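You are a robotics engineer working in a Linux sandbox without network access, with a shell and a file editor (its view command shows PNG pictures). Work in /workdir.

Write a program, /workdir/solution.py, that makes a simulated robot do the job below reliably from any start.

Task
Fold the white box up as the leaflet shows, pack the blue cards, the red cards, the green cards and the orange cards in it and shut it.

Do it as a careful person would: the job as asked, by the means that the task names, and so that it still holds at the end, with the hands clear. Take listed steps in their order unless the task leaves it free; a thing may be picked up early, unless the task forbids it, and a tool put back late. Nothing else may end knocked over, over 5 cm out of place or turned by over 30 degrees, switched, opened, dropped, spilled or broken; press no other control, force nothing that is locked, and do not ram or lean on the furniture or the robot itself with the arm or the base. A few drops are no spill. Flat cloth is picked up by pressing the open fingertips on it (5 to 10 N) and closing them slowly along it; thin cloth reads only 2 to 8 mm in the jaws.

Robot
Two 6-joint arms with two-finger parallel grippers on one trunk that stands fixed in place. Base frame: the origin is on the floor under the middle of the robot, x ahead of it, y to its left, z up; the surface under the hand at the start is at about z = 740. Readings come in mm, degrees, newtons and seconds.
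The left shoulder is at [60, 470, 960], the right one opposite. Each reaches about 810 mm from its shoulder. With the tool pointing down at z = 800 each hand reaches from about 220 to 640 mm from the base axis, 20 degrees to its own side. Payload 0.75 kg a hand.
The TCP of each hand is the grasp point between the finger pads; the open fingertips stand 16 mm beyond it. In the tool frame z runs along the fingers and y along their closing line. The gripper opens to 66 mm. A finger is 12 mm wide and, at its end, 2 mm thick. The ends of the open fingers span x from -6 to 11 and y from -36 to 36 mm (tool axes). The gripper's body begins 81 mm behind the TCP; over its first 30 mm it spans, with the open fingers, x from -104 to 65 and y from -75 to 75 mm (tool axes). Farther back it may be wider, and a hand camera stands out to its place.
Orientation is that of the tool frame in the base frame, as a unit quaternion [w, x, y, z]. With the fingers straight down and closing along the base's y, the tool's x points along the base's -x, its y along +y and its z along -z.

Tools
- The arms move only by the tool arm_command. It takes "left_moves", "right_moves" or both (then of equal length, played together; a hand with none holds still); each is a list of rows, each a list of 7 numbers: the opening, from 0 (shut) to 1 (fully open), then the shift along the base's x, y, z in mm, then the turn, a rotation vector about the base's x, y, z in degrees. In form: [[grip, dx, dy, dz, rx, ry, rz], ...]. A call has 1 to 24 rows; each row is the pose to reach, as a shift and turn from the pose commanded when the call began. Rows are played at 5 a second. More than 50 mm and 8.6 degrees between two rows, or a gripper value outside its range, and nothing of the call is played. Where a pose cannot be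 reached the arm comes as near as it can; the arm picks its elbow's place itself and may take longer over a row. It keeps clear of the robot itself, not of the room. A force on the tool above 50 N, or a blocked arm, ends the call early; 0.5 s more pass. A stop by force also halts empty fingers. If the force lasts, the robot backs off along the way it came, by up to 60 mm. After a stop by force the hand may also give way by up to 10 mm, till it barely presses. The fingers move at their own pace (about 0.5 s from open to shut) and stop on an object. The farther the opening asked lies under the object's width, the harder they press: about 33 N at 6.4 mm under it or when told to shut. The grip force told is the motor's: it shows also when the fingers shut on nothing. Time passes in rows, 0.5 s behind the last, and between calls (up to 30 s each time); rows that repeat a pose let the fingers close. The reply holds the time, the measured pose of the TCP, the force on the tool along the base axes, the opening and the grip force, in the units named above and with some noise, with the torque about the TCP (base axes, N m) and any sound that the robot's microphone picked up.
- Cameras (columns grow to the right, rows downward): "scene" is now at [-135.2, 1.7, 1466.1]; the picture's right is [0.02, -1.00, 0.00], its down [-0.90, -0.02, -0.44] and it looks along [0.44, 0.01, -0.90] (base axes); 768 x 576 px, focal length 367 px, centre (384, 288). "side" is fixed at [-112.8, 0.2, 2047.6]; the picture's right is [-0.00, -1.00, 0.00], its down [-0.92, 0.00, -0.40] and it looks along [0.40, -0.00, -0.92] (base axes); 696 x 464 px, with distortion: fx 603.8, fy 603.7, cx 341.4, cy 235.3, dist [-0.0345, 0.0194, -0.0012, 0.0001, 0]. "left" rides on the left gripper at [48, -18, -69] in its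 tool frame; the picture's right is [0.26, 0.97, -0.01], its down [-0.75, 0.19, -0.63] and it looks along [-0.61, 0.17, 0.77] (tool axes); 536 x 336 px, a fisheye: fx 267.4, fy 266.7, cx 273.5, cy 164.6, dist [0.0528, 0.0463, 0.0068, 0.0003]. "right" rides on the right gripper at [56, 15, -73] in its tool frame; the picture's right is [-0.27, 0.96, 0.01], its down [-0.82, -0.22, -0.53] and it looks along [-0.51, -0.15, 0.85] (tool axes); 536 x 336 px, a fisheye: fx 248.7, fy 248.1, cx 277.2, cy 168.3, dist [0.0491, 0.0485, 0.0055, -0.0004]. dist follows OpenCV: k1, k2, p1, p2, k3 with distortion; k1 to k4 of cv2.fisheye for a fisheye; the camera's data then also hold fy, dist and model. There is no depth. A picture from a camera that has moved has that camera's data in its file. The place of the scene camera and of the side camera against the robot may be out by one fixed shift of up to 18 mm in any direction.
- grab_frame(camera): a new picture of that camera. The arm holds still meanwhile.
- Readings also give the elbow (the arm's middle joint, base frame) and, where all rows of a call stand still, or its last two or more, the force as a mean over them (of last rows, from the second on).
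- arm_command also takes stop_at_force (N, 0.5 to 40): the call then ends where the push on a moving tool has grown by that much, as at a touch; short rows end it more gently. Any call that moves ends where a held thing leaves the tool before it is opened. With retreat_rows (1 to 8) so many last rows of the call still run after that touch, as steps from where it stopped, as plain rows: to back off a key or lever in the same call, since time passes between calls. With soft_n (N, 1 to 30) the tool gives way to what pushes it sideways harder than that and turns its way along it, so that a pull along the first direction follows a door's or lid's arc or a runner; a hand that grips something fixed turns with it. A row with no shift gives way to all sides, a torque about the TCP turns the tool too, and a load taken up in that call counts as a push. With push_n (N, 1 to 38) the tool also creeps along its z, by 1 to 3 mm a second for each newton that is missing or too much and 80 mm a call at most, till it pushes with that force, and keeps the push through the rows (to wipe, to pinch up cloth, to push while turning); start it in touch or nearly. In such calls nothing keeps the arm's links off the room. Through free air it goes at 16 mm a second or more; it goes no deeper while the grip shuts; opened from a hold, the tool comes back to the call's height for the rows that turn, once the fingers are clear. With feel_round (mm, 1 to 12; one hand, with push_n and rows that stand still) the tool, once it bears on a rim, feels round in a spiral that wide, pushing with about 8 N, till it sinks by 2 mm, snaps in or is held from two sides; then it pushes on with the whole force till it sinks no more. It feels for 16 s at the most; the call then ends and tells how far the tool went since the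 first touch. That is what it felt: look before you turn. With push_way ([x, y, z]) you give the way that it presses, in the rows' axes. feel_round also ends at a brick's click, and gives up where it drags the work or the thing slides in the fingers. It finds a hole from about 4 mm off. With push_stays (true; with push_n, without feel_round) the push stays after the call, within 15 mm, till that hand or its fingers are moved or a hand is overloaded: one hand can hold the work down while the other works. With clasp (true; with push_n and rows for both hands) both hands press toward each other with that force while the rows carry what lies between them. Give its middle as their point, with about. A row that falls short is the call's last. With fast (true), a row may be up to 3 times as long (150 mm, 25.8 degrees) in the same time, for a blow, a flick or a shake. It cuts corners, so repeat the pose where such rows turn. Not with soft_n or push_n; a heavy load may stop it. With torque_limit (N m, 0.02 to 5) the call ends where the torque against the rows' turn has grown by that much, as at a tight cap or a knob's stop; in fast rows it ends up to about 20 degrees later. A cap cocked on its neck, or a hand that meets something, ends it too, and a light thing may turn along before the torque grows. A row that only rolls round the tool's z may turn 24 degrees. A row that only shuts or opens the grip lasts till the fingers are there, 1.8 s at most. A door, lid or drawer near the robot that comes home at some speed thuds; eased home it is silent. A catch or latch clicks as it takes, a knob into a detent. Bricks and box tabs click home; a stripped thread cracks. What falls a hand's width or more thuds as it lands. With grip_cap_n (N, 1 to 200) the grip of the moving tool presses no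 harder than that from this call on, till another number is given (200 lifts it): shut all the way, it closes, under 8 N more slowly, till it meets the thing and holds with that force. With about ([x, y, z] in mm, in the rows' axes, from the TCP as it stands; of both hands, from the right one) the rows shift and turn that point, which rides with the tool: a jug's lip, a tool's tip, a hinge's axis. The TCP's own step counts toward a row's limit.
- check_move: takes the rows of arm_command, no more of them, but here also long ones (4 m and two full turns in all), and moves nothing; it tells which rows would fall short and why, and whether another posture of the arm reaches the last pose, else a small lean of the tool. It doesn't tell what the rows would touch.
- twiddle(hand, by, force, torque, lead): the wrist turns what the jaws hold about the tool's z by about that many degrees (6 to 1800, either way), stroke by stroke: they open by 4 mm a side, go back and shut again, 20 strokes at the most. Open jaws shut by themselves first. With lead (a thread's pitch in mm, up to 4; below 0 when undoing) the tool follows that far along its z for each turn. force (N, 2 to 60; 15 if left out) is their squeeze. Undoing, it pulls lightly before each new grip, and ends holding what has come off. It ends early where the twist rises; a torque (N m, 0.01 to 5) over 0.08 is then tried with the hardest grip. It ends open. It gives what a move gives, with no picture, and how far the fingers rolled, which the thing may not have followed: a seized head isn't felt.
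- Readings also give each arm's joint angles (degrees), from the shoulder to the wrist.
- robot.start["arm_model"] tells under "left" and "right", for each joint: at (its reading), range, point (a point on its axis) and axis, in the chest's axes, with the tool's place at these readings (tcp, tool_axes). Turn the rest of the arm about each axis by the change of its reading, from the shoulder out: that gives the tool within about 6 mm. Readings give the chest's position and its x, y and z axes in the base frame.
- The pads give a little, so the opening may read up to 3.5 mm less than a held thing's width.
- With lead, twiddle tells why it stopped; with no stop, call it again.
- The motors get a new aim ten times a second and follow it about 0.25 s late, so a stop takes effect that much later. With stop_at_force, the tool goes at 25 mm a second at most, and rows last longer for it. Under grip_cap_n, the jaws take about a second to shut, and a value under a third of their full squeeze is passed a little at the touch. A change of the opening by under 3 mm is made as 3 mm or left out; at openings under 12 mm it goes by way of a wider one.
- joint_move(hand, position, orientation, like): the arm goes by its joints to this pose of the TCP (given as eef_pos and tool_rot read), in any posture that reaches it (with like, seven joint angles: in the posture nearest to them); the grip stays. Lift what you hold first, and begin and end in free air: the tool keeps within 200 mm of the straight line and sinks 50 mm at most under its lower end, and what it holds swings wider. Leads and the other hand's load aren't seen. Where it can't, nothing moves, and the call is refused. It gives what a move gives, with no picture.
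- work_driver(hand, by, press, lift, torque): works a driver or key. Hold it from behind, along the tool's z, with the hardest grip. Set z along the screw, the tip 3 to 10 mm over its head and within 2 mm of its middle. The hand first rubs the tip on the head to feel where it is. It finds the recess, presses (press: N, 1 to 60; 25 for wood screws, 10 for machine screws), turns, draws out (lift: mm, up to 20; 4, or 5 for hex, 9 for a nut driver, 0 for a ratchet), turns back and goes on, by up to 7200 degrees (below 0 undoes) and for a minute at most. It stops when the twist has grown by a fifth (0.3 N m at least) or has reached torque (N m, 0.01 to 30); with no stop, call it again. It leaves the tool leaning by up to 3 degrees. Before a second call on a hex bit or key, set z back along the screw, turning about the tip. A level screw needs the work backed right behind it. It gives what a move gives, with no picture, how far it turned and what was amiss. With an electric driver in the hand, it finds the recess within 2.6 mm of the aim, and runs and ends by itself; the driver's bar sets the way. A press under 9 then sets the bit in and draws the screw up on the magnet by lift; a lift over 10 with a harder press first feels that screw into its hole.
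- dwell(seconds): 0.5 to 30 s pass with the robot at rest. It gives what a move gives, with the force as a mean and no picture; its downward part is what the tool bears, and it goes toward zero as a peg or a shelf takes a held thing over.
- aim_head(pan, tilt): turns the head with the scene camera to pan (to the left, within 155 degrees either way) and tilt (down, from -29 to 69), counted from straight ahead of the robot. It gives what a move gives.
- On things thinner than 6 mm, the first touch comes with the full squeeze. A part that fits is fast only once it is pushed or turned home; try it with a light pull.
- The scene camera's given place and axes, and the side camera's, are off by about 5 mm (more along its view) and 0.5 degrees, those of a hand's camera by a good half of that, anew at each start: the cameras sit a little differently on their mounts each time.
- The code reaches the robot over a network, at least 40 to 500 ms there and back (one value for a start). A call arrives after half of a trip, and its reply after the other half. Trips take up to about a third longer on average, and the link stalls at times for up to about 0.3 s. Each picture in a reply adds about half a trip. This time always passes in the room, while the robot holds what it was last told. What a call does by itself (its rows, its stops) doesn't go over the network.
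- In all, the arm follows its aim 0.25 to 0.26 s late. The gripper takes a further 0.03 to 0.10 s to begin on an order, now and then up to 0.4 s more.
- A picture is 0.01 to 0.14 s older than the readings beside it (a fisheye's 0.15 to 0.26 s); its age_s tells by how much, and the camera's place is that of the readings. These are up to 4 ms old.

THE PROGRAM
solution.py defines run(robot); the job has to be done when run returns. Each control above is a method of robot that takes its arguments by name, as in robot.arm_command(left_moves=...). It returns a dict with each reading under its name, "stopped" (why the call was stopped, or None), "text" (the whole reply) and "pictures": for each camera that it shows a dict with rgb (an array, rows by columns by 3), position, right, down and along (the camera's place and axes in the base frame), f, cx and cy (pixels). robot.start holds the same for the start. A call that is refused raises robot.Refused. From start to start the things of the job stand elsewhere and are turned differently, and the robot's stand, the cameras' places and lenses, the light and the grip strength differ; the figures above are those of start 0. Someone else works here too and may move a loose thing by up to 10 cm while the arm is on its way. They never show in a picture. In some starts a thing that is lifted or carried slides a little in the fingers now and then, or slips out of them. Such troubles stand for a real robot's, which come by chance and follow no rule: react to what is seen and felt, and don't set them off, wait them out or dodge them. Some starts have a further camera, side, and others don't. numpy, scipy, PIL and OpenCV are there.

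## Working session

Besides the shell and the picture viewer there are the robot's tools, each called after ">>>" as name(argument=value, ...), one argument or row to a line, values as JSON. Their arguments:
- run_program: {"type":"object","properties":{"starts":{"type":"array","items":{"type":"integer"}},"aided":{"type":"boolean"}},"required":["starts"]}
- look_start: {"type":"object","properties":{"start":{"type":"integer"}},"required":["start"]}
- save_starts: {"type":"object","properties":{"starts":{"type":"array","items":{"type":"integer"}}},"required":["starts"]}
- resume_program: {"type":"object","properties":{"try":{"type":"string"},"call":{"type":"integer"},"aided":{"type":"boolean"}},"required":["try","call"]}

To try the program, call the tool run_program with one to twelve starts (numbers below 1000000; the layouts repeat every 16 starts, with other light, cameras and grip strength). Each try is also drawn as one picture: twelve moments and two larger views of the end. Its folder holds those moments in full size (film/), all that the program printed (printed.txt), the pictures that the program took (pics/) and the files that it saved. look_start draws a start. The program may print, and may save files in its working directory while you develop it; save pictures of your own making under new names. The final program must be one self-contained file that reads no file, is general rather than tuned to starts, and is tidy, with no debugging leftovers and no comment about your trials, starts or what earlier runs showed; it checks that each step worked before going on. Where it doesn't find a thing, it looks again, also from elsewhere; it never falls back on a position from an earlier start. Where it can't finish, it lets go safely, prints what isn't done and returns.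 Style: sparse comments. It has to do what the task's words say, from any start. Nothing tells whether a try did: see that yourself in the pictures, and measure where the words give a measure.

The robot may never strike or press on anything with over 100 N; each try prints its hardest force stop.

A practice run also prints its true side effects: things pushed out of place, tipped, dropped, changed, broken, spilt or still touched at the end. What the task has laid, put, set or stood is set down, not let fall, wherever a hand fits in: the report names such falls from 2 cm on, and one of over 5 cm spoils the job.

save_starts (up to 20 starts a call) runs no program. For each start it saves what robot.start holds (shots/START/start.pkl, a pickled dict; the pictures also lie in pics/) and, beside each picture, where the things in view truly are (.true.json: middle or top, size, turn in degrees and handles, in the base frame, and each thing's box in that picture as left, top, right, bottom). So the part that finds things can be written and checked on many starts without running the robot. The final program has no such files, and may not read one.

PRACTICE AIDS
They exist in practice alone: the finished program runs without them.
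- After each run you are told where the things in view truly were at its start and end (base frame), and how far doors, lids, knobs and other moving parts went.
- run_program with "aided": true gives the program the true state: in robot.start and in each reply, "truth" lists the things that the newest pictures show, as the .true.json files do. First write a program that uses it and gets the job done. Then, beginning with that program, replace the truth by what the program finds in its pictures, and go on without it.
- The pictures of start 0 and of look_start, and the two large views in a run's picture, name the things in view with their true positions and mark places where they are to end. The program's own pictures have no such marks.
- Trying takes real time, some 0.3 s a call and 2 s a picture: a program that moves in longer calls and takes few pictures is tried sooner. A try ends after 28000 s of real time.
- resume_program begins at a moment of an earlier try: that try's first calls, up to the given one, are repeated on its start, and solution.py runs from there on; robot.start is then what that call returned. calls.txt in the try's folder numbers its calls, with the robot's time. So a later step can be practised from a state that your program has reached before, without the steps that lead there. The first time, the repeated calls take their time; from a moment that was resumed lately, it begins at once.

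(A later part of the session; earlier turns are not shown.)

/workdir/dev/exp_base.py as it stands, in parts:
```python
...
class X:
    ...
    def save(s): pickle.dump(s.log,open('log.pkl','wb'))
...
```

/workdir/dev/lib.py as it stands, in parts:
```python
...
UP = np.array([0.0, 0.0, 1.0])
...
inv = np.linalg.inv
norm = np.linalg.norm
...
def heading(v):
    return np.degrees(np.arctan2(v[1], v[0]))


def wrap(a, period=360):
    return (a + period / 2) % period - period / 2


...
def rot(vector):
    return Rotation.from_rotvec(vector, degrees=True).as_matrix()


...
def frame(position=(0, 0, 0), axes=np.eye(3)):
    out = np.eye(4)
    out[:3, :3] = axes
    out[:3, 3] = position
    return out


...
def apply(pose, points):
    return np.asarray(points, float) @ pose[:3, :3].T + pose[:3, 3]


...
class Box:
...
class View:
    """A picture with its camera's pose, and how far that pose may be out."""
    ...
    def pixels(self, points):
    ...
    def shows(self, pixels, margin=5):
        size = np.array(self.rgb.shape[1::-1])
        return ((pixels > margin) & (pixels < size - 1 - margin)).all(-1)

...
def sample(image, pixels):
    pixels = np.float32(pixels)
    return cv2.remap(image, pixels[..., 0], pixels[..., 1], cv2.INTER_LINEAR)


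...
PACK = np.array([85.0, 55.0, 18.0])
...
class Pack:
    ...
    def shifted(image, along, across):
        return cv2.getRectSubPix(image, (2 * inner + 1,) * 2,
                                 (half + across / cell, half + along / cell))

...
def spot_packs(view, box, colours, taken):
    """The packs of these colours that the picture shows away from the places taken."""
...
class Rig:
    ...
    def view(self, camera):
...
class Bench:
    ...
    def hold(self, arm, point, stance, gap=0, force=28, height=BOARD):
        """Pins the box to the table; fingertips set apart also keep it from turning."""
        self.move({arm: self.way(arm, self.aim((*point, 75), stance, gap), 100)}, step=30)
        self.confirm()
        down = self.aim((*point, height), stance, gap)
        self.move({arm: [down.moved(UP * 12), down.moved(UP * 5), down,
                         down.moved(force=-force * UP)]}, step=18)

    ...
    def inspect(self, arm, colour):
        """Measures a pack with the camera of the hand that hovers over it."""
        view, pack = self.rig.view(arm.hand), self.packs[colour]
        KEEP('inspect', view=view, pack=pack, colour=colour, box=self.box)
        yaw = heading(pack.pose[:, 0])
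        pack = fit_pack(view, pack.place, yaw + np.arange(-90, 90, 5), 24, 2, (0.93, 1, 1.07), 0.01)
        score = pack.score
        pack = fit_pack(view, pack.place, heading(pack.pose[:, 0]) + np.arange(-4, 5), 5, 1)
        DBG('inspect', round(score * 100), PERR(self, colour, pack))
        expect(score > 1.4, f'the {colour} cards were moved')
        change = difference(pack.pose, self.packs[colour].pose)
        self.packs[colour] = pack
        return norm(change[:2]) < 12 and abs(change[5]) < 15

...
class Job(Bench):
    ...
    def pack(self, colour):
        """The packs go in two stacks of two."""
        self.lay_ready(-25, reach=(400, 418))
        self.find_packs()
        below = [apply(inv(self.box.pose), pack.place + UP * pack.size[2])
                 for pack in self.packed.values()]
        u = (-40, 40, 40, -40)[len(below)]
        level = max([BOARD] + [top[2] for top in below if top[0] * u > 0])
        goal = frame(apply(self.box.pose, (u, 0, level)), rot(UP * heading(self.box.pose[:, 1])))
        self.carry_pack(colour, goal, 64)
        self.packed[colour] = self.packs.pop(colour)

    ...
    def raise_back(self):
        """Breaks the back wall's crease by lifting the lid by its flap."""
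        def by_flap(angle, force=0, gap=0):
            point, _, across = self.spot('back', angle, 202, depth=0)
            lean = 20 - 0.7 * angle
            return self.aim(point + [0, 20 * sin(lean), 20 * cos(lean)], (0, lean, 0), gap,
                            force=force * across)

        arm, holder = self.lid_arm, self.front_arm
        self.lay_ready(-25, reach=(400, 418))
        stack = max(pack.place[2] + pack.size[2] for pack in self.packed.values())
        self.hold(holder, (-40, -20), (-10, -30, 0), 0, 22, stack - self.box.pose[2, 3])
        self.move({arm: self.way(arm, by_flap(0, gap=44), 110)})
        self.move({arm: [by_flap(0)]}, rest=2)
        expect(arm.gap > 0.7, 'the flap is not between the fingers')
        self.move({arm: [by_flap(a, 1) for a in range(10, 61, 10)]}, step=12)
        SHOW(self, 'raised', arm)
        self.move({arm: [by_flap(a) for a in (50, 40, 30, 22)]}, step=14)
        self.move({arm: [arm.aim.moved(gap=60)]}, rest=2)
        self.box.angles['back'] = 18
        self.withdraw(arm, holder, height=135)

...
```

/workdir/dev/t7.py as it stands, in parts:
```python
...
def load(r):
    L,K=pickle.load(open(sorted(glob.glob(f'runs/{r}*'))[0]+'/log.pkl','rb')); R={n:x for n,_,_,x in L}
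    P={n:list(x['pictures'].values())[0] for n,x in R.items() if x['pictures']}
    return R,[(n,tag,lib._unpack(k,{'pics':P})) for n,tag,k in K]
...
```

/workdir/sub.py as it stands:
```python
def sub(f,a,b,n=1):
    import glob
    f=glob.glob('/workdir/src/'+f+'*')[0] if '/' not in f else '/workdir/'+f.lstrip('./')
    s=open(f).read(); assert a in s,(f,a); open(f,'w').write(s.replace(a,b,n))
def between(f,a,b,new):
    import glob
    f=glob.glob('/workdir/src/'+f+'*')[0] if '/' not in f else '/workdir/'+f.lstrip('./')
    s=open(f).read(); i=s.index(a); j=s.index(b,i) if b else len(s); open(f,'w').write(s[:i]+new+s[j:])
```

```bash
cd /workdir && for s in 14 15 13; do echo == $s; grep -A18 "CKPT lifting" runs/060_start$s/log.txt | cut -c1-150; done; grep -E "lies|set |down |inspect|grasp" runs/060_start13/log.txt | tail -22 | cut -c1-150
```

```text
== 14
504 == CKPT lifting t=995 | 
510 upright (3 82 107) d(3 3 1) F(-4 6 3) g64.5 | (408 -28 748 -1 0) back=84 Lbe=89 lid=8
512 ajar 58 (2 84 40) d(2 0 2) F(-4 6 4) g64.8 | back=90 Lbe=91 lid=58
513 ajar 59 (2 84 39) d(2 1 2) F(-5 6 4) g64.8 | 
514 ajar 60 (1 84 38) d(1 0 1) F(-2 3 5) g64.8 | lid=60
515 ajar 61 (1 85 37) d(1 1 -1) F(-4 4 5) g64.8 | (406 -26 748 -1 0) lid=62
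516 ajar 63 (0 85 35) d(0 1 -2) F(-1 1 5) g64.8 | lid=64
518 tuck (-1 -69 90) d(-1 0 3) F(-5 -7 3) g59.8 | (405 -23 748 0 0) lid=66 flap=92
519 in (6 89 35) d(6 5 4) F(-6 13 12) g64.2 | (412 -19 748 -1 0) lid=74 flap=85
524 shut (-1 -52 59) d(-1 1 4) F(-2 -3 11) g59.8 | (404 -18 748 -1 0) lid=88 flap=16
525 shut (-2 -53 58) d(-2 1 3) F(-3 -3 11) g59.8 | flap=6
526 shut (-2 -52 57) d(-2 1 2) F(1 -1 15) g59.8 | inner=88 flap=-0 top=91
527 shut (-2 -52 56) d(-2 1 1) F(0 1 15) g59.8 | inner=86 lid=89 flap=-3 top=93
535 look [43, 40, 39] err -1.5 -0.1 y-0.2 top-11 inner-29 flap+32| back=52 Lbe=89 lid=54 flap=24 Rbe=89
535 AGAIN shutting the lid
540 upright (2 42 88) d(2 2 1) F(-4 7 1) g64.5 | (403 -20 748 -1 0) back=81 lid=61
542 ajar 61 (-1 85 38) d(-1 1 0) F(-5 6 3) g64.5 | (401 -20 748 -1 0) back=84 lid=70
543 ajar 61 (0 84 37) d(0 1 0) F(-3 5 4) g64.8 | 
544 ajar 63 (-1 84 35) d(-1 1 -2) F(-4 4 4) g64.8 | lid=72
== 15
501 == CKPT lifting t=970 | 
506 upright (3 89 182) d(3 2 1) F(-5 5 1) g64.3 | (404 -27 744 0 0) lid=11 top=88
509 ajar 59 (1 83 39) d(1 -1 2) F(-5 5 4) g64.6 | back=91 Lbe=91 lid=59
510 ajar 60 (1 82 39) d(1 -1 1) F(-3 3 4) g64.6 | 
511 ajar 61 (1 82 38) d(1 -2 1) F(-4 4 4) g64.8 | lid=61
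512 ajar 62 (0 82 37) d(0 -2 0) F(-2 2 5) g64.8 | 
513 ajar 63 (0 82 36) d(0 -2 -2) F(0 0 5) g64.8 | lid=64
515 tuck (1 -68 89) d(1 1 1) F(-4 -7 2) g58.8 | (403 -25 744 1 0) back=88 lid=71 flap=92
516 in (4 88 35) d(4 5 3) F(-9 15 14) g63.9 | (407 -22 744 0 0) back=86 inner=89 Lbe=89 lid=79 flap=80 Rbe=89 top=90
521 shut (-2 -51 58) d(-2 2 3) F(1 -1 9) g58.7 | (404 -19 744 0 0) lid=91 flap=4
522 shut (-2 -51 57) d(-2 2 3) F(-1 -1 11) g58.7 | flap=0
523 shut (-2 -52 56) d(-2 2 1) F(0 1 13) g58.7 | flap=-13
524 shut (-2 -52 52) d(-2 1 -3) F(3 3 13) g58.7 | back=88 inner=88 lid=93 flap=-44 top=91
532 look [38, 37, 36] err -2.1 1.7 y-0.8 top-9 inner-31 flap+62| (404 -21 744 0 0) back=52 lid=56 flap=-3
532 AGAIN shutting the lid
537 upright (3 40 85) d(3 2 0) F(-5 6 2) g64.3 | back=82 lid=63
539 ajar 61 (2 84 37) d(2 1 0) F(-5 5 2) g64.4 | back=84 lid=70
540 ajar 61 (2 84 37) d(2 1 0) F(-3 4 4) g64.4 | 
541 ajar 61 (2 84 37) d(2 1 -1) F(-1 2 5) g64.6 | 
== 13
524 == CKPT lifting t=1016 | 
529 upright (2 92 182) d(2 3 0) F(-5 5 0) g63.7 | (408 -32 737 -1 0) lid=11 top=86
532 ajar 57 (3 86 40) d(3 2 2) F(-3 5 5) g63.8 | back=91 Lbe=91 lid=57
533 ajar 58 (4 85 39) d(4 2 2) F(-4 5 4) g63.8 | 
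534 ajar 59 (3 85 39) d(3 2 1) F(-1 3 5) g63.8 | lid=59
535 ajar 60 (3 85 37) d(3 2 0) F(-3 4 6) g64.0 | 
536 ajar 61 (3 85 36) d(3 1 -1) F(2 0 5) g63.8 | lid=61
537 ajar 64 (2 86 34) d(2 3 -4) F(0 2 5) g64.2 | lid=64
539 tuck (2 -70 91) d(2 -1 3) F(-5 -9 5) g60.0 | back=85 Lbe=89 lid=74 flap=87 Rbe=89 Rwing=87
540 in (-2 85 31) d(-2 1 0) F(-6 10 10) g63.8 | lid=83 flap=106
545 shut (0 -50 71) d(0 4 16) F(-8 -9 23) g59.8 | back=87 lid=86 flap=90 top=88
546 shut (0 -49 71) d(0 4 16) F(-8 -9 24) g60.2 | 
547 shut (0 -49 70) d(0 4 15) F(-7 -8 26) g60.2 | 
548 shut (0 -49 70) d(0 4 15) F(-5 -7 28) g60.2 | 
556 look [91, 79, 79] err -0.5 0.4 y0.0 inner-37 nw-91 nfe+8| 
556 AGAIN shutting the lid
562 shut (0 -48 70) d(0 5 15) F(-5 -8 21) g60.2 | 
563 shut (0 -49 69) d(0 5 14) F(-7 -7 21) g60.2 | 
564 shut (0 -49 69) d(0 5 14) F(-7 -6 25) g60.2 | 
186 down (-41 -282 5) d(0 1 1) F(2 -1 3) g63.7 | 
192 set (-45 -296 5) d(3 0 1) F(-3 0 10) g52.6 | 
428 grasp blue 0.0 -90.8 -15
430 inspect 250 b(1 -4 0 -1) s1.9
435 down (168 455 9) d(-2 1 -1) F(-2 0 2) g64.0 | 
443 set (-42 -3 11) d(-2 -1 2) F(-3 4 4) g52.6 | 
447 lies b(1 2 0 1) s0.0
455 grasp red -50.0 89.1 -20
457 inspect 172 r(0 3 1 -1) s1.3
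461 down (203 -353 10) d(0 1 1) F(-6 -2 2) g65.9 | 
469 set (39 1 12) d(-1 -1 2) F(-2 -1 8) g52.6 | 
473 lies r(-1 -1 0 1) s0.0
475 grasp green 0.0 -90.9 20
477 inspect 195 g(-26 -2 0 2) s1.6
482 down (-58 -348 4) d(-4 -2 -1) F(-3 -1 3) g63.7 | 
487 set (39 2 26) d(-1 0 -2) F(-1 -1 4) g52.6 | 
491 lies g(-1 31 -1 1) s0.0
493 grasp orange 0.0 89.1 20
495 inspect 207 o(2 -3 -1 1) s1.6
498 down (51 377 8) d(1 0 0) F(-6 1 3) g63.7 | 
505 set (-38 -3 34) d(2 0 6) F(1 0 12) g52.6 | 
509 lies o(-2 0 -1 1) s0.0
```

```bash
cd /workdir && cat src/b_y_packs.py; ./m 060_start13 2 536 477 491 && cat dev/t35.py dev/t7.py
```

```text
# ------------------------------------------------------------ the card packs

HUES = {'blue': 215, 'red': 5, 'green': 138, 'orange': 33}
PACK = np.array([85.0, 55.0, 18.0])
ALL_OVER = np.linspace(-0.85, 0.85, 19)


class Pack:
    """A pack on a level top: its frame has x along the pack and its origin under the middle."""

    def __init__(self, pose, scale, score=0.0):
        self.pose, self.scale, self.score = pose, scale, score
        self.place, self.size = pose[:3, 3], PACK * scale

    def footprint(self, margin=0):
        corners = np.array([(1, 1, 0), (1, -1, 0), (-1, -1, 0), (-1, 1, 0)])
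        return apply(self.pose, corners * (self.size / 2 + margin))

    def face(self, along=ALL_OVER, across=ALL_OVER):
        """A grid of points level with the top, which reaches from -1 to 1 both ways."""
        x, y = np.meshgrid(along, across)
        return apply(self.pose, np.dstack([x / 2, y / 2, np.ones_like(x)]) * self.size)


def overlap(a, b):
    """The area that two sets of points both cover, seen from above."""
    a, b = (cv2.convexHull(np.float32(points[:, :2])) for points in (a, b))
    return cv2.intersectConvexConvex(a, b)[0]


def fit_pack(view, place, yaws, reach, cell, scales=np.arange(0.9, 1.11, 0.02), pull=0):
    """The pack whose edges suit a picture best, within reach of a place."""
    half = int((reach + 70) / cell)
    flat = np.dstack([*np.mgrid[-half:half + 1, -half:half + 1] * cell,
                      np.full((2 * half + 1,) * 2, PACK[2])])
    inner = int(reach / cell)
    stray = pull * cell * np.hypot(*np.mgrid[-inner:inner + 1, -inner:inner + 1])
    sight = view.pose[:3, 3] - place
    best = Pack(frame(place), 1.0)

    def shifted(image, along, across):
        return cv2.getRectSubPix(image, (2 * inner + 1,) * 2,
                                 (half + across / cell, half + along / cell))

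    for yaw in yaws:
        pose = frame(place, rot(UP * yaw))
        pixels = view.pixels(apply(pose, flat))
        top = cv2.GaussianBlur(sample(view.rgb, pixels), (0, 0), 0.8)
        clear = np.float32(view.shows(pixels) & (top.max(2) > 0.45 * np.percentile(top, 90)))
        clear = cv2.erode(clear, np.ones((5, 5)))[..., None]
        top = np.log(top + 25)
        top -= 0.4 * top.mean(2, keepdims=True)
        ends, flanks = (
            np.sqrt(norm(cv2.blur(np.gradient(top, axis=k) * clear, size), axis=2))
            for k, size in enumerate([(int(24 / cell) * 2 + 1, 1), (1, int(39 / cell) * 2 + 1)]))
        foot = sight @ pose[:3, :2] * PACK[2] / sight[2]
        for scale in scales:
            a, b = PACK[:2] * scale / 2
            score = (shifted(ends, a, 0) + shifted(ends, -a, 0)
                     + 1.5 * (shifted(flanks, 0, b) + shifted(flanks, 0, -b)) - stray)
            if cell > 1:
                score += 0.7 * np.maximum(shifted(ends, 0.4 * a, 0), shifted(ends, -0.4 * a, 0))
                score += 0.4 * shifted(ends, *(foot + [np.copysign(a, foot[0]), 0]))
                score += 0.4 * shifted(flanks, *(foot + [0, np.copysign(b, foot[1])]))
            at = np.unravel_index(score.argmax(), score.shape)
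            if score[at] > best.score:
                best = Pack(pose @ frame([*(np.array(at) - inner) * cell, 0]), scale, score[at])
    return best


def tints(view, box, points):
    """Colours as complex numbers whose angle is the hue; the white board has none."""
    board = apply(box.pose, np.mgrid[-60:61:10, 90:231:10, 3:4].reshape(3, -1).T)
    white = np.percentile(sample(view.rgb, view.pixels(board)[None])[0], 75, axis=0)
    return sample(view.rgb, view.pixels(points)) / white @ np.exp(2j * np.pi * np.arange(3) / 3)


def middle_tint(tint):
    return np.median(tint.real) + 1j * np.median(tint.imag)


def hue_error(tint, colour):
    return abs(wrap(np.angle(tint, deg=True) - HUES[colour]))


def shows_colour(view, box, pack, colour):
    """Whether the picture has that colour where this pack's top should be."""
    tint = middle_tint(tints(view, box, pack.face()))
    DBG('colour', int(np.angle(tint, deg=True)), int(100 * abs(tint)))
    return abs(tint) > 0.035 and hue_error(tint, colour) < 55


def stands_out(view, box, pack):
    """A pack's tint, and how much more vivid it is than the table on three sides or more."""
    face = tints(view, box, pack.face())
    strips = [pack.face(**{way: s * np.linspace(1.25, 1.5, 3)})
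              for way in ('along', 'across') for s in (1, -1)]
    around = np.array([middle_tint(tints(view, box, strip)) for strip in strips])
    unlike = abs(face - middle_tint(around))
    tint = middle_tint(face[unlike >= np.median(unlike)])
    return tint, np.sort(((tint - around) * np.exp(-1j * np.angle(tint))).real)[1]


def vivid_places(view, box, taken):
    """Where a patch of a pack's size has more of a pack's colour than the table, and how much."""
    grid = table_grid(box.pose[2, 3] + PACK[2], 4)
    x, y = grid[..., 0], abs(grid[..., 1])
    tint = tints(view, box, grid)
    wood = middle_tint(tint[(abs(x - 460) < 130) & (y < 450) & (abs(tint) > 0.06)])
    free = (abs(x - 510) < 320) & (y < 620)
    for place in taken:
        free &= norm((grid - place)[..., :2], axis=2) > 55
    score = 0
    for way in np.exp(-1j * np.radians([*HUES.values()])):
        vivid = cv2.blur((tint * way).real.clip(max(0, (wood * way).real)), (3, 3))
        patches = cv2.morphologyEx(vivid, cv2.MORPH_TOPHAT, np.ones((17, 17)))
        score = np.maximum(score, cv2.GaussianBlur(patches * free, (0, 0), 4))
    peaks = (score == cv2.dilate(score, np.ones((21, 21)))) & (score > 0.02)
    return sorted(zip(score[peaks], grid[peaks] - UP * PACK[2]), key=lambda peak: -peak[0])[:8]


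def spot_packs(view, box, colours, taken):
    """The packs of these colours that the picture shows away from the places taken."""
    packs, merits = [], []
    for vivid, place in vivid_places(view, box, taken):
        packs.append(fit_pack(view, place, range(0, 180, 5), 24, 2, (0.93, 1, 1.07)))
        tint, contrast = stands_out(view, box, packs[-1])
        merits.append([packs[-1].score ** 2 * np.clip(min(vivid, contrast), 0, 0.08)
                       * max(0, 1 - (hue_error(tint, colour) / 42) ** 2) for colour in colours])
    merits = np.reshape(merits, (-1, len(colours)))
    return {colours[j]: packs[k] for k, j in zip(*linear_sum_assignment(-merits))
            if merits[k, j] > 0.065}
# inspect records: score, contrast, hue error vs truth
import sys,time; sys.path.insert(0,'dev')
from t7 import *
D,I=pickle.load(open('/tmp/packs.pkl','rb')); O=[]
for r,n,data,pose,pp,c,T,bp,bc in I:
    v=View(data); v.pose=pose; pack=Pack(pp,1); yaw=heading(pp[:,0])
    pack=fit_pack(v,pack.place,yaw+np.arange(-90,90,5),24,2,(.93,1,1.07),.01); sc=pack.score
    pack=fit_pack(v,pack.place,heading(pack.pose[:,0])+np.arange(-4,5),5,1)
    lib.tints=lambda view,box,pts: sample(view.rgb,view.pixels(pts))/np.percentile(view.rgb.max(2),95) @ np.exp(2j*np.pi*np.arange(3)/3)
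    tint,con=lib.stands_out(v,None,pack)
    e=norm(pack.place[:2]-bp[:2,3]+bc[:2]-T['centre'][:2]); y=wrap(heading(pack.pose[:,0])-T['yaw']-90*(T['size'][1]>T['size'][0]),180)
    O.append((e>12 or abs(y)>5,round(sc,2),round(con,2),int(hue_error(tint,c)),r,n,c,int(e),int(y)))
for o in O:
    if o[0]: print(*o)
G=[o for o in O if not o[0]]
for k,s in((1,1),(2,1),(3,-1),(7,-1)):
    for o in sorted(G,key=lambda o:s*o[k])[:3]: print(*o)
import sys,glob; sys.path.insert(0,'dev')
import lib
from lib import *
from PIL import Image
def load(r):
    L,K=pickle.load(open(sorted(glob.glob(f'runs/{r}*'))[0]+'/log.pkl','rb')); R={n:x for n,_,_,x in L}
    P={n:list(x['pictures'].values())[0] for n,x in R.items() if x['pictures']}
    return R,[(n,tag,lib._unpack(k,{'pics':P})) for n,tag,k in K]
def draw(v,box,z,crop=None):
    panel,_,px,nr=outline_in(v,box); o=np.zeros(2,int); im=np.uint8(v.rgb)
    if crop: o=np.int32(v.pixels(apply(box.pose,[0,90,20])))-np.array(crop)//2; im=im[o[1]:o[1]+crop[1],o[0]:o[0]+crop[0]]
    im=cv2.resize(im,None,fx=z,fy=z,interpolation=cv2.INTER_CUBIC); f,sh=find_edges(v,px,nr,3)
    for p,ok,q in zip(px,f,px+nr*sh[:,None]):
        cv2.circle(im,tuple(np.int32((p-o+.5)*z).tolist()),1,(0,0,255),-1)
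        if ok: cv2.circle(im,tuple(np.int32((q-o+.5)*z).tolist()),1,(255,0,0),-1)
    return im
if __name__=='__main__':
    R,K=load('032'); K={n:k for n,_,k in K}
    Image.fromarray(draw(K[303]['view'],K[305]['box'],7,(200,130))).save('pics/a.png')
```

View /workdir/pics/a.png

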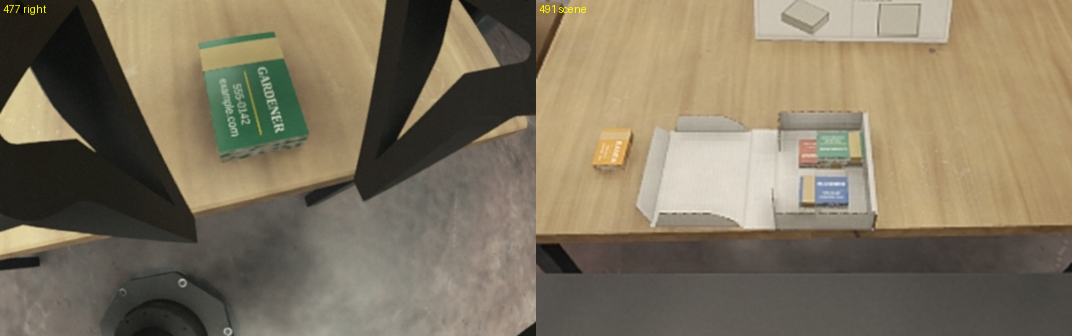

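```bash
cd /workdir && cat dev/t30.py; cat dev/t31.py; time python3 dev/t30.py | tail -3; cat > dev/t38.py <<'E'
import sys; sys.path.insert(0,'dev')
from t7 import *
D,I=pickle.load(open('/tmp/packs.pkl','rb')); ims=[]
for r,n,data,pose,pp,c,T,bp,bc in I:
    v=View(data); v.pose=pose
    P=frame(np.r_[np.array(T['centre'][:2])+bp[:2,3]-bc[:2],pp[2,3]],rot(UP*(T['yaw']+90*(T['size'][1]>T['size'][0]))))
    g=np.dstack([*np.mgrid[-75:76,-45:46],np.full((151,91),18)])
    ims.append(np.uint8(sample(v.rgb,v.pixels(apply(P,g)))))
print(len(ims))
ims=ims[-72:]; ims+=[ims[0]*0]*(-len(ims)%12)
Image.fromarray(np.vstack([np.hstack(ims[i:i+12]) for i in range(0,len(ims),12)])).save('pics/a.png')
E
python3 dev/t38.py
```

```text
# dataset of pack-finding views -> /tmp/packs.pkl
import sys,os; sys.path.insert(0,'dev')
from t7 import *
D=[];I=[]
for d in sorted(glob.glob('runs/0[4-9]*'))+sorted(glob.glob('runs/1*')):
    r=d[5:]
    try: R,K=load(r)
    except Exception as e: continue
    last=None
    for n,t,k in K:
        T={c:k['truth'].get(c+' cards') for c in HUES}
        if t=='packs' and all(T.values()):
            key=str([T[c]['centre'] for c in HUES])+str(np.round(k['box'].pose[:2,3]/30))
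            if key==last: continue
            last=key; D.append((r,n,k['view'].data,k['view'].pose,k['box'].pose,k['box'].angles,k.get('wanted',list(HUES)),k.get('taken',[]),T,k['truth']['white box']['centre']))
        if t=='inspect' and T[k['colour']]:
            I.append((r,n,k['view'].data,k['view'].pose,k['pack'].pose,k['colour'],T[k['colour']],k['box'].pose,k['truth']['white box']['centre']))
pickle.dump((D,I),open('/tmp/packs.pkl','wb')); print(len(D),len(I),sorted({d[0].split('_')[1] for d in D}))
import json
for s in sorted(map(int,os.listdir('shots'))):
    st=pickle.load(open(f'shots/{s}/start.pkl','rb')); T={t['name']:t for t in json.load(open(f'shots/{s}/pics/000_scene.true.json'))['things']}
    v=View(st['pictures']['scene']); box=find_blank(v)
    if box is None or 'white box' not in T: print(s,'nobox'); continue
    TT={c:T.get(c+' cards') for c in HUES}
    D.append(('shot%d'%s,0,v.data,v.pose,box.pose,box.angles,[c for c in HUES if TT[c]],[],TT,T['white box']['centre']))
pickle.dump((D,I),open('/tmp/packs.pkl','wb')); print(len(D))
import sys,time; sys.path.insert(0,'dev')
from t7 import *
from multiprocessing import Pool
cv2.setNumThreads(1)
D,I=pickle.load(open('/tmp/packs.pkl','rb'))
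lib._S['cands']=1
def f(d):
    r,n,data,pose,bp,ang,wanted,taken,T,bc=d; v=View(data); v.pose=pose; box=Box(bp,ang); off=bp[:2,3]-bc[:2]; out=[]; lib.DBG=lambda *a:out.append(a); t0=time.process_time()
    P=spot_packs(v,box,wanted,taken); bad=[]; C=[]
    for c in wanted:
        if c not in P: bad.append(c+' none'); continue
        e=norm(P[c].place[:2]-off-T[c]['centre'][:2]); y=wrap(heading(P[c].pose[:,0])-T[c]['yaw']-90*(T[c]['size'][1]>T[c]['size'][0]),180)
        if e>18 or abs(y)>12: bad.append('%s e%d y%d'%(c,e,y))
    for o in out:
        if o[0]=='cand': C.append((r,n,o[1],norm(o[2][:2]-off-T[o[1]]['centre'][:2]),*o[3:]))
    return r,n,bad,C,time.process_time()-t0
O=Pool(2).map(f,D)
for r,n,bad,C,t in O:
    if bad: print(r,n,bad)
print('time',np.mean([o[4] for o in O]))
C=[c for o in O for c in o[3]]; print('true',np.sort([c[4] for c in C if c[3]<20 and c[0][0]!='s'])[:5]*100,'false',sorted([(int(c[4]*100),*c[:3]) for c in C if c[3]>70])[-6:])
pickle.dump([c for o in O for c in o[3]],open('/tmp/cands.pkl','wb'))
169 140 ['start1', 'start10', 'start11', 'start12', 'start13', 'start14', 'start15', 'start16', 'start2', 'start3', 'start4', 'start5', 'start6', 'start7', 'start8', 'start9']
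210
140
real	1m57.198s
user	1m54.165s
sys	0m2.897s
```

View /workdir/pics/a.png

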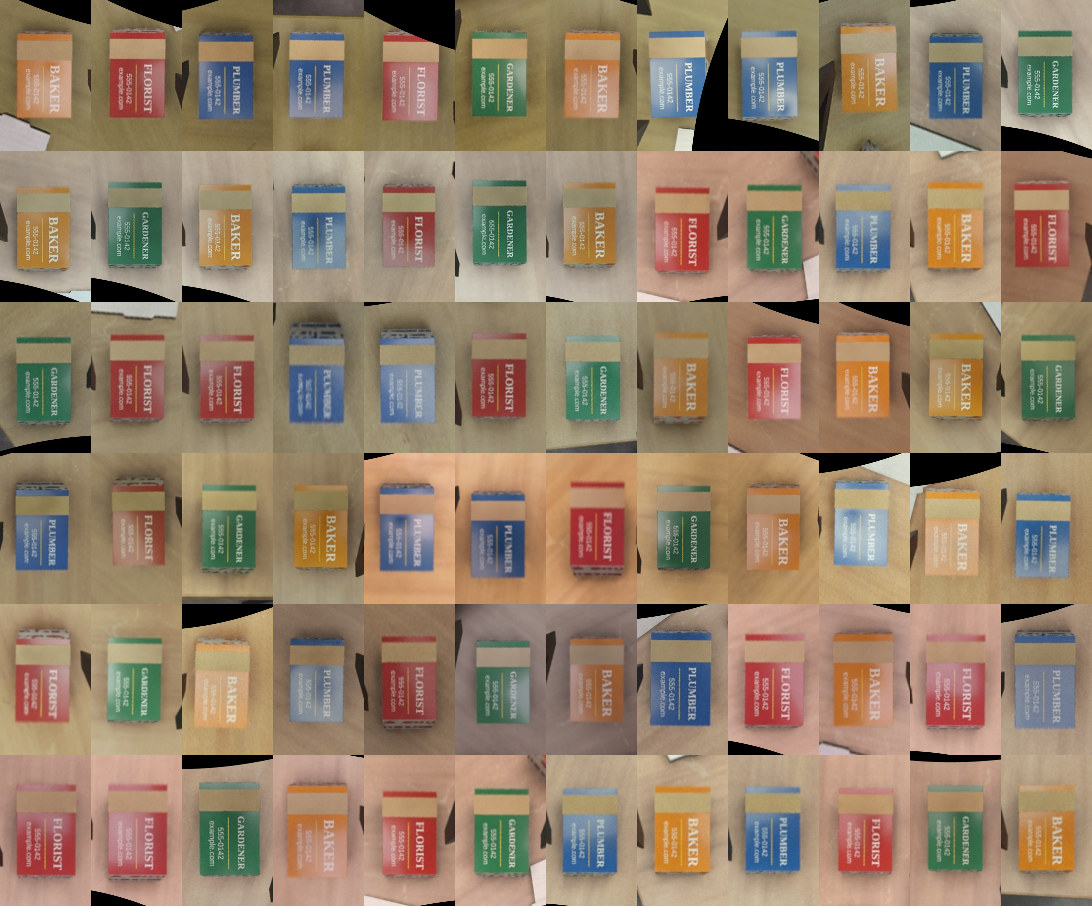

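```bash
cd /workdir && cat > dev/t39.py <<'E'
# margins of true vs wrong hypotheses for various weights (hand views)
import sys; sys.path.insert(0,'dev')
from t7 import *
D,I=pickle.load(open('/tmp/packs.pkl','rb')); F=[]
def feats(view,place,yaw,reach=36,cell=2):
    half=int((reach+70)/cell); inner=int(reach/cell)
    flat=np.dstack([*np.mgrid[-half:half+1,-half:half+1]*cell,np.full((2*half+1,)*2,PACK[2])])
    sight=view.pose[:3,3]-place
    sh=lambda im,a,c: cv2.getRectSubPix(im,(2*inner+1,)*2,(half+c/cell,half+a/cell))
    pose=frame(place,rot(UP*yaw)); pixels=view.pixels(apply(pose,flat))
    top=cv2.GaussianBlur(sample(view.rgb,pixels),(0,0),0.8)
    clear=np.float32(view.shows(pixels)&(top.max(2)>0.45*np.percentile(top,90))); clear=cv2.erode(clear,np.ones((5,5)))[...,None]
    top=np.log(top+25); top-=0.4*top.mean(2,keepdims=True)
    ends,flanks=(np.sqrt(norm(cv2.blur(np.gradient(top,axis=k)*clear,size),axis=2)) for k,size in enumerate([(int(24/cell)*2+1,1),(1,int(39/cell)*2+1)]))
    foot=sight@pose[:3,:2]*PACK[2]/sight[2]; O=[]
    for scale in (.93,1,1.07):
        a,b=PACK[:2]*scale/2
        for s in (1,-1):
            O.append([sh(ends,a,0)+sh(ends,-a,0),sh(flanks,0,b)+sh(flanks,0,-b),sh(ends,s*.39*a,0),sh(ends,s*.85*a,0),sh(ends,*(foot+[np.copysign(a,foot[0]),0])),sh(flanks,*(foot+[0,np.copysign(b,foot[1])]))])
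    return np.array(O),cell*np.hypot(*np.mgrid[-inner:inner+1,-inner:inner+1])
for r,n,data,pose,pp,c,T,bp,bc in I:
    v=View(data); v.pose=pose
    p=np.r_[np.array(T['centre'][:2])+bp[:2,3]-bc[:2],pp[2,3]]
    if norm(p-pp[:3,3])>40: continue
    F.append((r,n,c,*feats(v,p,T['yaw']+90*(T['size'][1]>T['size'][0])),norm(p-pp[:3,3])))
print('prior err',np.percentile([f[-1] for f in F],[50,90,99]))
for w in [(1,1.5,.7,0,.4,.4),(1,1.5,.7,.7,.4,.4),(1,1.5,1,1,.7,.4),(.8,1.5,.8,.8,.6,.4),(.7,1.5,.7,.7,.4,.4),(.7,1.5,.8,.5,.5,.4),(.7,1.5,1,.5,.3,.4)]:
    M=[]
    for r,n,c,O,d,_ in F:
        S=np.tensordot(O,np.array(w),(1,0)).max(0); M.append((round(float(S[d<=9].max()-S[d>14].max()),2),r[:3]+r[9:],c[0],round(float(S[d<=9].max()),1)))
    print(w,*sorted(M)[:5],min(m[3] for m in M))
E
python3 dev/t39.py
```

```text
prior err [ 4.3  9.1 28.4]
(1, 1.5, 0.7, 0, 0.4, 0.4) (-0.23, '0411', 'b', 2.0) (-0.23, '0411', 'b', 2.0) (-0.11, '0411', 'b', 1.7) (-0.1, '0411', 'b', 2.0) (-0.08, '0411', 'b', 1.6) 1.5
(1, 1.5, 0.7, 0.7, 0.4, 0.4) (-0.25, '0411', 'b', 2.1) (-0.23, '0411', 'b', 1.7) (-0.23, '0411', 'b', 2.1) (-0.15, '0411', 'b', 1.7) (-0.13, '0411', 'b', 1.7) 1.7
(1, 1.5, 1, 1, 0.7, 0.4) (-0.34, '0411', 'b', 1.8) (-0.27, '0411', 'b', 2.3) (-0.25, '0411', 'b', 2.3) (-0.23, '0411', 'b', 1.8) (-0.21, '0411', 'b', 1.8) 1.8
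(0.8, 1.5, 0.8, 0.8, 0.6, 0.4) (-0.27, '0411', 'b', 1.7) (-0.22, '0411', 'b', 2.1) (-0.2, '0411', 'b', 2.1) (-0.18, '0411', 'b', 1.7) (-0.17, '0411', 'b', 1.7) 1.7
(0.7, 1.5, 0.7, 0.7, 0.4, 0.4) (-0.23, '0411', 'b', 1.6) (-0.17, '0411', 'b', 2.0) (-0.16, '0411', 'b', 1.6) (-0.15, '0411', 'b', 1.6) (-0.15, '0411', 'b', 2.0) 1.5
(0.7, 1.5, 0.8, 0.5, 0.5, 0.4) (-0.22, '0411', 'b', 1.6) (-0.2, '0411', 'b', 1.6) (-0.19, '0411', 'b', 1.6) (-0.16, '0411', 'b', 2.0) (-0.15, '0411', 'b', 2.0) 1.5
(0.7, 1.5, 1, 0.5, 0.3, 0.4) (-0.26, '0411', 'b', 1.6) (-0.25, '0411', 'b', 1.6) (-0.25, '0411', 'b', 1.7) (-0.11, '0411', 'b', 2.1) (-0.1, '0411', 'b', 2.1) 1.5
```

```bash
cd /workdir && sed -i 's/if norm(p-pp\[:3,3\])>40: continue/if norm(p-pp[:3,3])>40 or r[:3]=="041": continue/' dev/t39.py && python3 dev/t39.py
```

```text
prior err [ 4.3  7.4 12.7]
(1, 1.5, 0.7, 0, 0.4, 0.4) (-0.01, '06011', 'g', 2.1) (0.07, '06015', 'o', 1.7) (0.08, '0609', 'o', 2.2) (0.14, '06011', 'r', 2.1) (0.16, '05310', 'b', 2.4) 1.5
(1, 1.5, 0.7, 0.7, 0.4, 0.4) (0.1, '06011', 'g', 2.3) (0.15, '0609', 'o', 2.4) (0.24, '06011', 'r', 2.3) (0.27, '0486', 'b', 2.3) (0.27, '06015', 'o', 1.7) 1.7
(1, 1.5, 1, 1, 0.7, 0.4) (0.13, '0609', 'o', 2.5) (0.18, '06011', 'g', 2.5) (0.26, '06015', 'o', 1.9) (0.29, '0486', 'b', 2.6) (0.29, '0607', 'r', 2.3) 1.9
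(0.8, 1.5, 0.8, 0.8, 0.6, 0.4) (0.11, '0609', 'o', 2.3) (0.14, '06011', 'g', 2.2) (0.22, '06015', 'o', 1.7) (0.22, '0607', 'r', 2.1) (0.23, '0609', 'r', 2.1) 1.7
(0.7, 1.5, 0.7, 0.7, 0.4, 0.4) (0.08, '0609', 'o', 2.1) (0.11, '06011', 'g', 2.1) (0.17, '0607', 'r', 1.9) (0.2, '0609', 'r', 1.9) (0.21, '06011', 'r', 2.1) 1.5
(0.7, 1.5, 0.8, 0.5, 0.5, 0.4) (0.03, '0609', 'o', 2.1) (0.09, '06011', 'g', 2.1) (0.14, '0607', 'r', 1.9) (0.16, '0609', 'r', 1.9) (0.19, '04811', 'r', 1.7) 1.5
(0.7, 1.5, 1, 0.5, 0.3, 0.4) (-0.04, '0609', 'o', 2.1) (0.06, '06011', 'g', 2.1) (0.07, '0607', 'r', 1.9) (0.11, '0609', 'r', 1.9) (0.12, '04811', 'r', 1.7) 1.5
```

```bash
cd /workdir && sed -n '/^473/,/^491/p' runs/060_start13/log.txt | cut -c1-150; cat > /tmp/a.py <<'E'
import sys; sys.path.insert(0,'dev')
from t7 import *
D,I=pickle.load(open('/tmp/packs.pkl','rb'))
for r,n,data,pose,pp,c,T,bp,bc in I:
    p=np.r_[np.array(T['centre'][:2])+bp[:2,3]-bc[:2],pp[2,3]]
    if norm(p-pp[:3,3])>14 and r[:3]!='041': print(r,n,c,apply(inv(pp),p),wrap(heading(pp[:,0])-T['yaw']-90*(T['size'][1]>T['size'][0]),180))
E
python3 /tmp/a.py
```

```text
473 colour 14 24
473 lies r(-1 -1 0 1) s0.0
473 == CKPT red t=925 | 
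475 packs o(2 -1 0 2) s1.6 g(-32 5 -1 6) s1.7
475 grasp green 0.0 -90.9 20
477 inspect 195 g(-26 -2 0 2) s1.6
482 down (-58 -348 4) d(-4 -2 -1) F(-3 -1 3) g63.7 | 
487 set (39 2 26) d(-1 0 -2) F(-1 -1 4) g52.6 | 
491 colour 150 11
042_start11 52 red [-59.8  69.1   0. ] -2.0
042_start4 38 orange [-84.3  20.8   0. ] 0.0
042_start4 40 orange [-76.3   4.8   0. ] 0.0
042_start4 42 orange [-56.4   0.8   0. ] 2.0
048_start11 227 red [ 26.7 -93.3   0. ] -1.0
053_start15 38 blue [39.1 64.4  0. ] -1.4210854715202004e-14
053_start15 60 orange [ 243.1 -267.7    0. ] -87.0
053_start3 405 red [ 97.  -34.5   0. ] 2.0
060_start13 477 green [31.3 -5.3  0. ] -1.0
```

```bash
cd /workdir && python3 - <<'E'
from sub import *
sub('b_y',"""                score += 0.7 * np.maximum(shifted(ends, 0.4 * a, 0), shifted(ends, -0.4 * a, 0))
""","""                score += 0.7 * np.maximum(*(sum(shifted(ends, s * a * edge, 0) for edge in BAND)
                                            for s in (1, -1)))
""")
sub('b_y',"ALL_OVER = ","BAND = (0.39, 0.85)\nALL_OVER = ")
sub('b_y',"range(0, 180, 5), 24, 2,","range(0, 180, 5), 34, 2,")
sub('d_',"np.arange(-90, 90, 5), 24, 2, (0.93, 1, 1.07), 0.01)","np.arange(-90, 90, 5), 40, 2, (0.93, 1, 1.07), 0.005)")
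E
./build all >/dev/null; sed -i 's/24,2,(.93,1,1.07),.01)/40,2,(.93,1,1.07),.005)/; s/^for r,n,data,pose,pp,c,T,bp,bc in I:/for r,n,data,pose,pp,c,T,bp,bc in [i for i in I if i[0][:3]!="041"]:/' dev/t35.py; time python3 dev/t35.py
cat > dev/t31.py <<'E'
import sys,time; sys.path.insert(0,'dev')
from t7 import *
from multiprocessing import Pool
cv2.setNumThreads(1)
D,I=pickle.load(open('/tmp/packs.pkl','rb')); D=[d for d in D if d[0][:3]!='041']
LSA=lib.linear_sum_assignment; FP=lib.fit_pack
def f(d):
    r,n,data,pose,bp,ang,wanted,taken,T,bc=d; v=View(data); v.pose=pose; box=Box(bp,ang); off=bp[:2,3]-bc[:2]; t0=time.process_time(); M=[]; Q=[]
    lib.linear_sum_assignment=lambda m:(M.append(-m),LSA(m))[1]; lib.fit_pack=lambda *a:(Q.append(FP(*a)),Q[-1])[1]
    P=spot_packs(v,box,wanted,taken); bad=[]; C=[]
    for c in wanted:
        if c not in P: bad.append(c+' none'); continue
        e=norm(P[c].place[:2]-off-T[c]['centre'][:2]); y=wrap(heading(P[c].pose[:,0])-T[c]['yaw']-90*(T[c]['size'][1]>T[c]['size'][0]),180)
        if e>18 or abs(y)>12: bad.append('%s e%d y%d'%(c,e,y))
    for q,m in zip(Q,M[0]):
        for c,x in zip(wanted,m): C.append((r,n,c,norm(q.place[:2]-off-T[c]['centre'][:2]),x))
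    return r,n,bad,C,time.process_time()-t0
O=Pool(2).map(f,D)
for r,n,bad,C,t in O:
    if bad: print(r,n,bad)
print('time',np.mean([o[4] for o in O]))
C=[c for o in O for c in o[3]]; print('true',np.sort([c[4] for c in C if c[3]<20 and c[0][0]!='s'])[:5]*100,'false',sorted([(int(c[4]*100),*c[:3]) for c in C if c[3]>70])[-8:])
E
time python3 dev/t31.py
```

```text
True 0.93 0.01 37 042_start11 52 red 105 -10
True 1.41 0.27 3 042_start4 38 orange 43 2
True 1.35 0.03 13 042_start4 40 orange 55 0
True 1.5 0.24 4 042_start4 42 orange 17 1
True 1.1 0.0 36 048_start11 227 red 83 88
True 1.41 0.54 7 053_start15 38 blue 21 -2
True 1.31 0.0 52 053_start15 60 orange 351 89
True 1.09 0.0 42 053_start3 405 red 92 -2
False 1.71 -0.03 10 060_start15 471 orange 9 -1
False 1.86 0.18 2 048_start11 72 red 1 -1
False 1.91 -0.06 4 053_start14 81 orange 0 0
False 1.91 -0.06 4 053_start14 81 orange 0 0
False 2.19 -0.05 7 053_start14 574 red 6 -1
False 2.15 -0.05 7 053_start14 588 red 6 -1
False 2.37 0.19 22 053_start10 499 green 3 0
False 2.23 0.36 15 060_start11 462 green 1 0
False 2.66 0.3 13 042_start11 38 green 2 0
False 1.71 -0.03 10 060_start15 471 orange 9 -1
False 2.36 0.35 1 053_start6 56 orange 8 2
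False 2.98 0.51 3 060_start14 416 blue 8 0
shot0 0 ['red none']
shot1 0 ['green e22 y2']
shot2 0 ['red none']
shot3 0 ['orange e20 y89']
shot6 0 ['blue e2 y-65']
shot10 0 ['orange e43 y15']
shot11 0 ['blue none']
shot12 0 ['orange e41 y44']
shot41 0 ['red none']
shot42 0 ['orange none']
shot43 0 ['orange none']
shot45 0 ['red none']
shot46 0 ['red none']
shot50 0 ['red none', 'orange none']
shot59 0 ['blue none', 'orange none']
shot60 0 ['orange none']
shot61 0 ['red none']
shot111 0 ['red e45 y87']
shot1004 0 ['orange e70 y-31']
time 0.3882041000954774
true [14.8 15.2 15.5 15.5 15.7] false [(32, '053_start3', 402, 'orange'), (32, 'shot3', 0, 'orange'), (33, '048_start3', 65, 'orange'), (33, '048_start3', 225, 'orange'), (33, '053_start3', 64, 'orange'), (33, 'shot42', 0, 'orange'), (34, '048_start3', 36, 'orange'), (34, '053_start3', 411, 'orange')]
real	0m23.441s
user	0m23.411s
sys	0m0.212s

real	0m45.428s
user	1m25.590s
sys	0m0.516s
```

```bash
cd /workdir && python3 - <<'E'
from sub import *
sub('b_y',"> 0.065}","> 0.08}")
sub('d_',"score > 1.4,","score > 1.55,")
sub('e_',"(u, 0, level)","(u, 6, level)")
sub('e_',"self.hold(holder, (-40, -20),","self.hold(holder, (-40, -15),")
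E
sed -n '/^36[0-9]/,/^376/p' runs/060_start14/log.txt | head -8 | cut -c1-150; ./tr 060_start14 nearwing 364 375; echo; sed -n '/CKPT farside/,$p' runs/060_start12/log.txt | cut -c1-170 | head -24
```

```text
361 look [83, 59, 62] err -1.4 0.8 y-0.0 inner-37 nbe+8| (409 -171 748 -2 0) Lwing=90
361 == CKPT nearwing t=719 | 
366 in (0 329 2) d(0 2 2) F(-9 29 11) g61.5 | (403 -165 748 -1 0) 
372 pried 5 7 2.3 (6 316 29) d(6 -4 7) F(-3 23 6) g61.0 | (403 -168 748 -3 0) flap=40
374 located err -2.0 2.1 y-0.1 inner-37 nbe+8| (400 -162 748 -1 0) flap=-0
375 folded (-5 248 28) d(-5 -6 0) F(-5 6 2) g27.8 | flap=17
383 look [83, 61, 65] err -1.6 1.5 y-0.2 inner-37 nbe+8| (406 -167 748 -1 0) 
383 AGAIN folding the flap
364  R(-3 151 3) g0 F(2 3 25) l(1 342 162) g64 F(7 -6 -1) | (409 -170 748 -2 0) inner=94 Lbe=84 Lwing=90 Lside=90 Rbe=92 Rwing=90 Rside=89
365  r(-3 150 3) g0 F(3 2 25) L(1 300 17) g64 F(1 -1 2) | 
366  R(-10 156 3) g0 F(-1 -14 30) L(1 298 7) g62 F(-9 29 11) | (403 -165 748 -1 0) 
367  r(-9 155 3) g0 F(0 -16 33) L(3 297 8) g62 F(0 23 -6) | 
368  r(-8 155 3) g0 F(-1 -17 33) L(3 296 10) g62 F(0 24 -7) | flap=3
369  r(-8 154 3) g0 F(-1 -18 33) L(4 295 13) g62 F(0 25 -5) | (403 -167 748 -2 0) flap=7
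370  r(-7 154 3) g0 F(-1 -16 32) L(5 294 17) g62 F(1 25 -4) | flap=14
371  r(-7 153 3) g0 F(0 -17 31) L(6 292 23) g61 F(0 23 -2) | flap=22
372  r(-7 153 3) g0 F(0 -15 30) L(6 286 35) g61 F(-3 23 6) | flap=40
373  R(-15 159 3) g0 F(2 6 27) L(-1 296 12) g64 F(-6 4 11) | (400 -161 748 -1 0) flap=-0
375  r(-15 159 3) g0 F(1 6 26) L(-19 258 28) g28 F(-5 6 2) | flap=17

105 == CKPT farside t=218 | 
110 in (-156 50 2) d(2 0 0) F(-20 -5 6) g61.0 | 
114 pried 3 6 2.3 (-100 35 27) d(53 -15 9) F(2 0 -4) g57.5 | 
116 located err 0.0 0.9 y-0.6 | 
117 folded (-61 45 26) d(6 -5 -3) F(-5 -5 2) g23.8 | 
126 look [98, 80, 96] err 0.7 0.5 y-0.5 | 
126 AGAIN folding the near side
131 in (-156 49 2) d(1 -1 0) F(-21 -9 9) g60.3 | 
136 pried 4 6 2.3 (-95 33 31) d(56 -17 6) F(1 2 -4) g58.0 | 
138 located err 0.6 0.6 y-0.6 | 
139 folded (-61 45 27) d(7 -5 -2) F(-6 -5 2) g23.1 | 
148 look [96, 81, 96] err 0.4 -0.1 y0.2 | 
148 AGAIN folding the near side
153 in (-156 50 2) d(1 0 0) F(-21 -7 5) g61.0 | 
157 pried 3 6 2.3 (-91 31 28) d(61 -19 8) F(1 0 -4) g57.5 | 
159 located err 0.3 0.3 y0.2 | 
160 folded (-60 45 27) d(8 -5 -2) F(-4 -5 3) g23.1 | (420 -73 742 -1 0) 
169 look [92, 81, 96] err 0.9 0.8 y0.2 | 
169 AGAIN folding the near side
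169 Traceback (most recent call last):  line 1852, in run main(job, RESUME and RESUME[0])  line 1892, in main job.insist(*s, tries=TRIES)  line 1348, in insist raise Unfi
```

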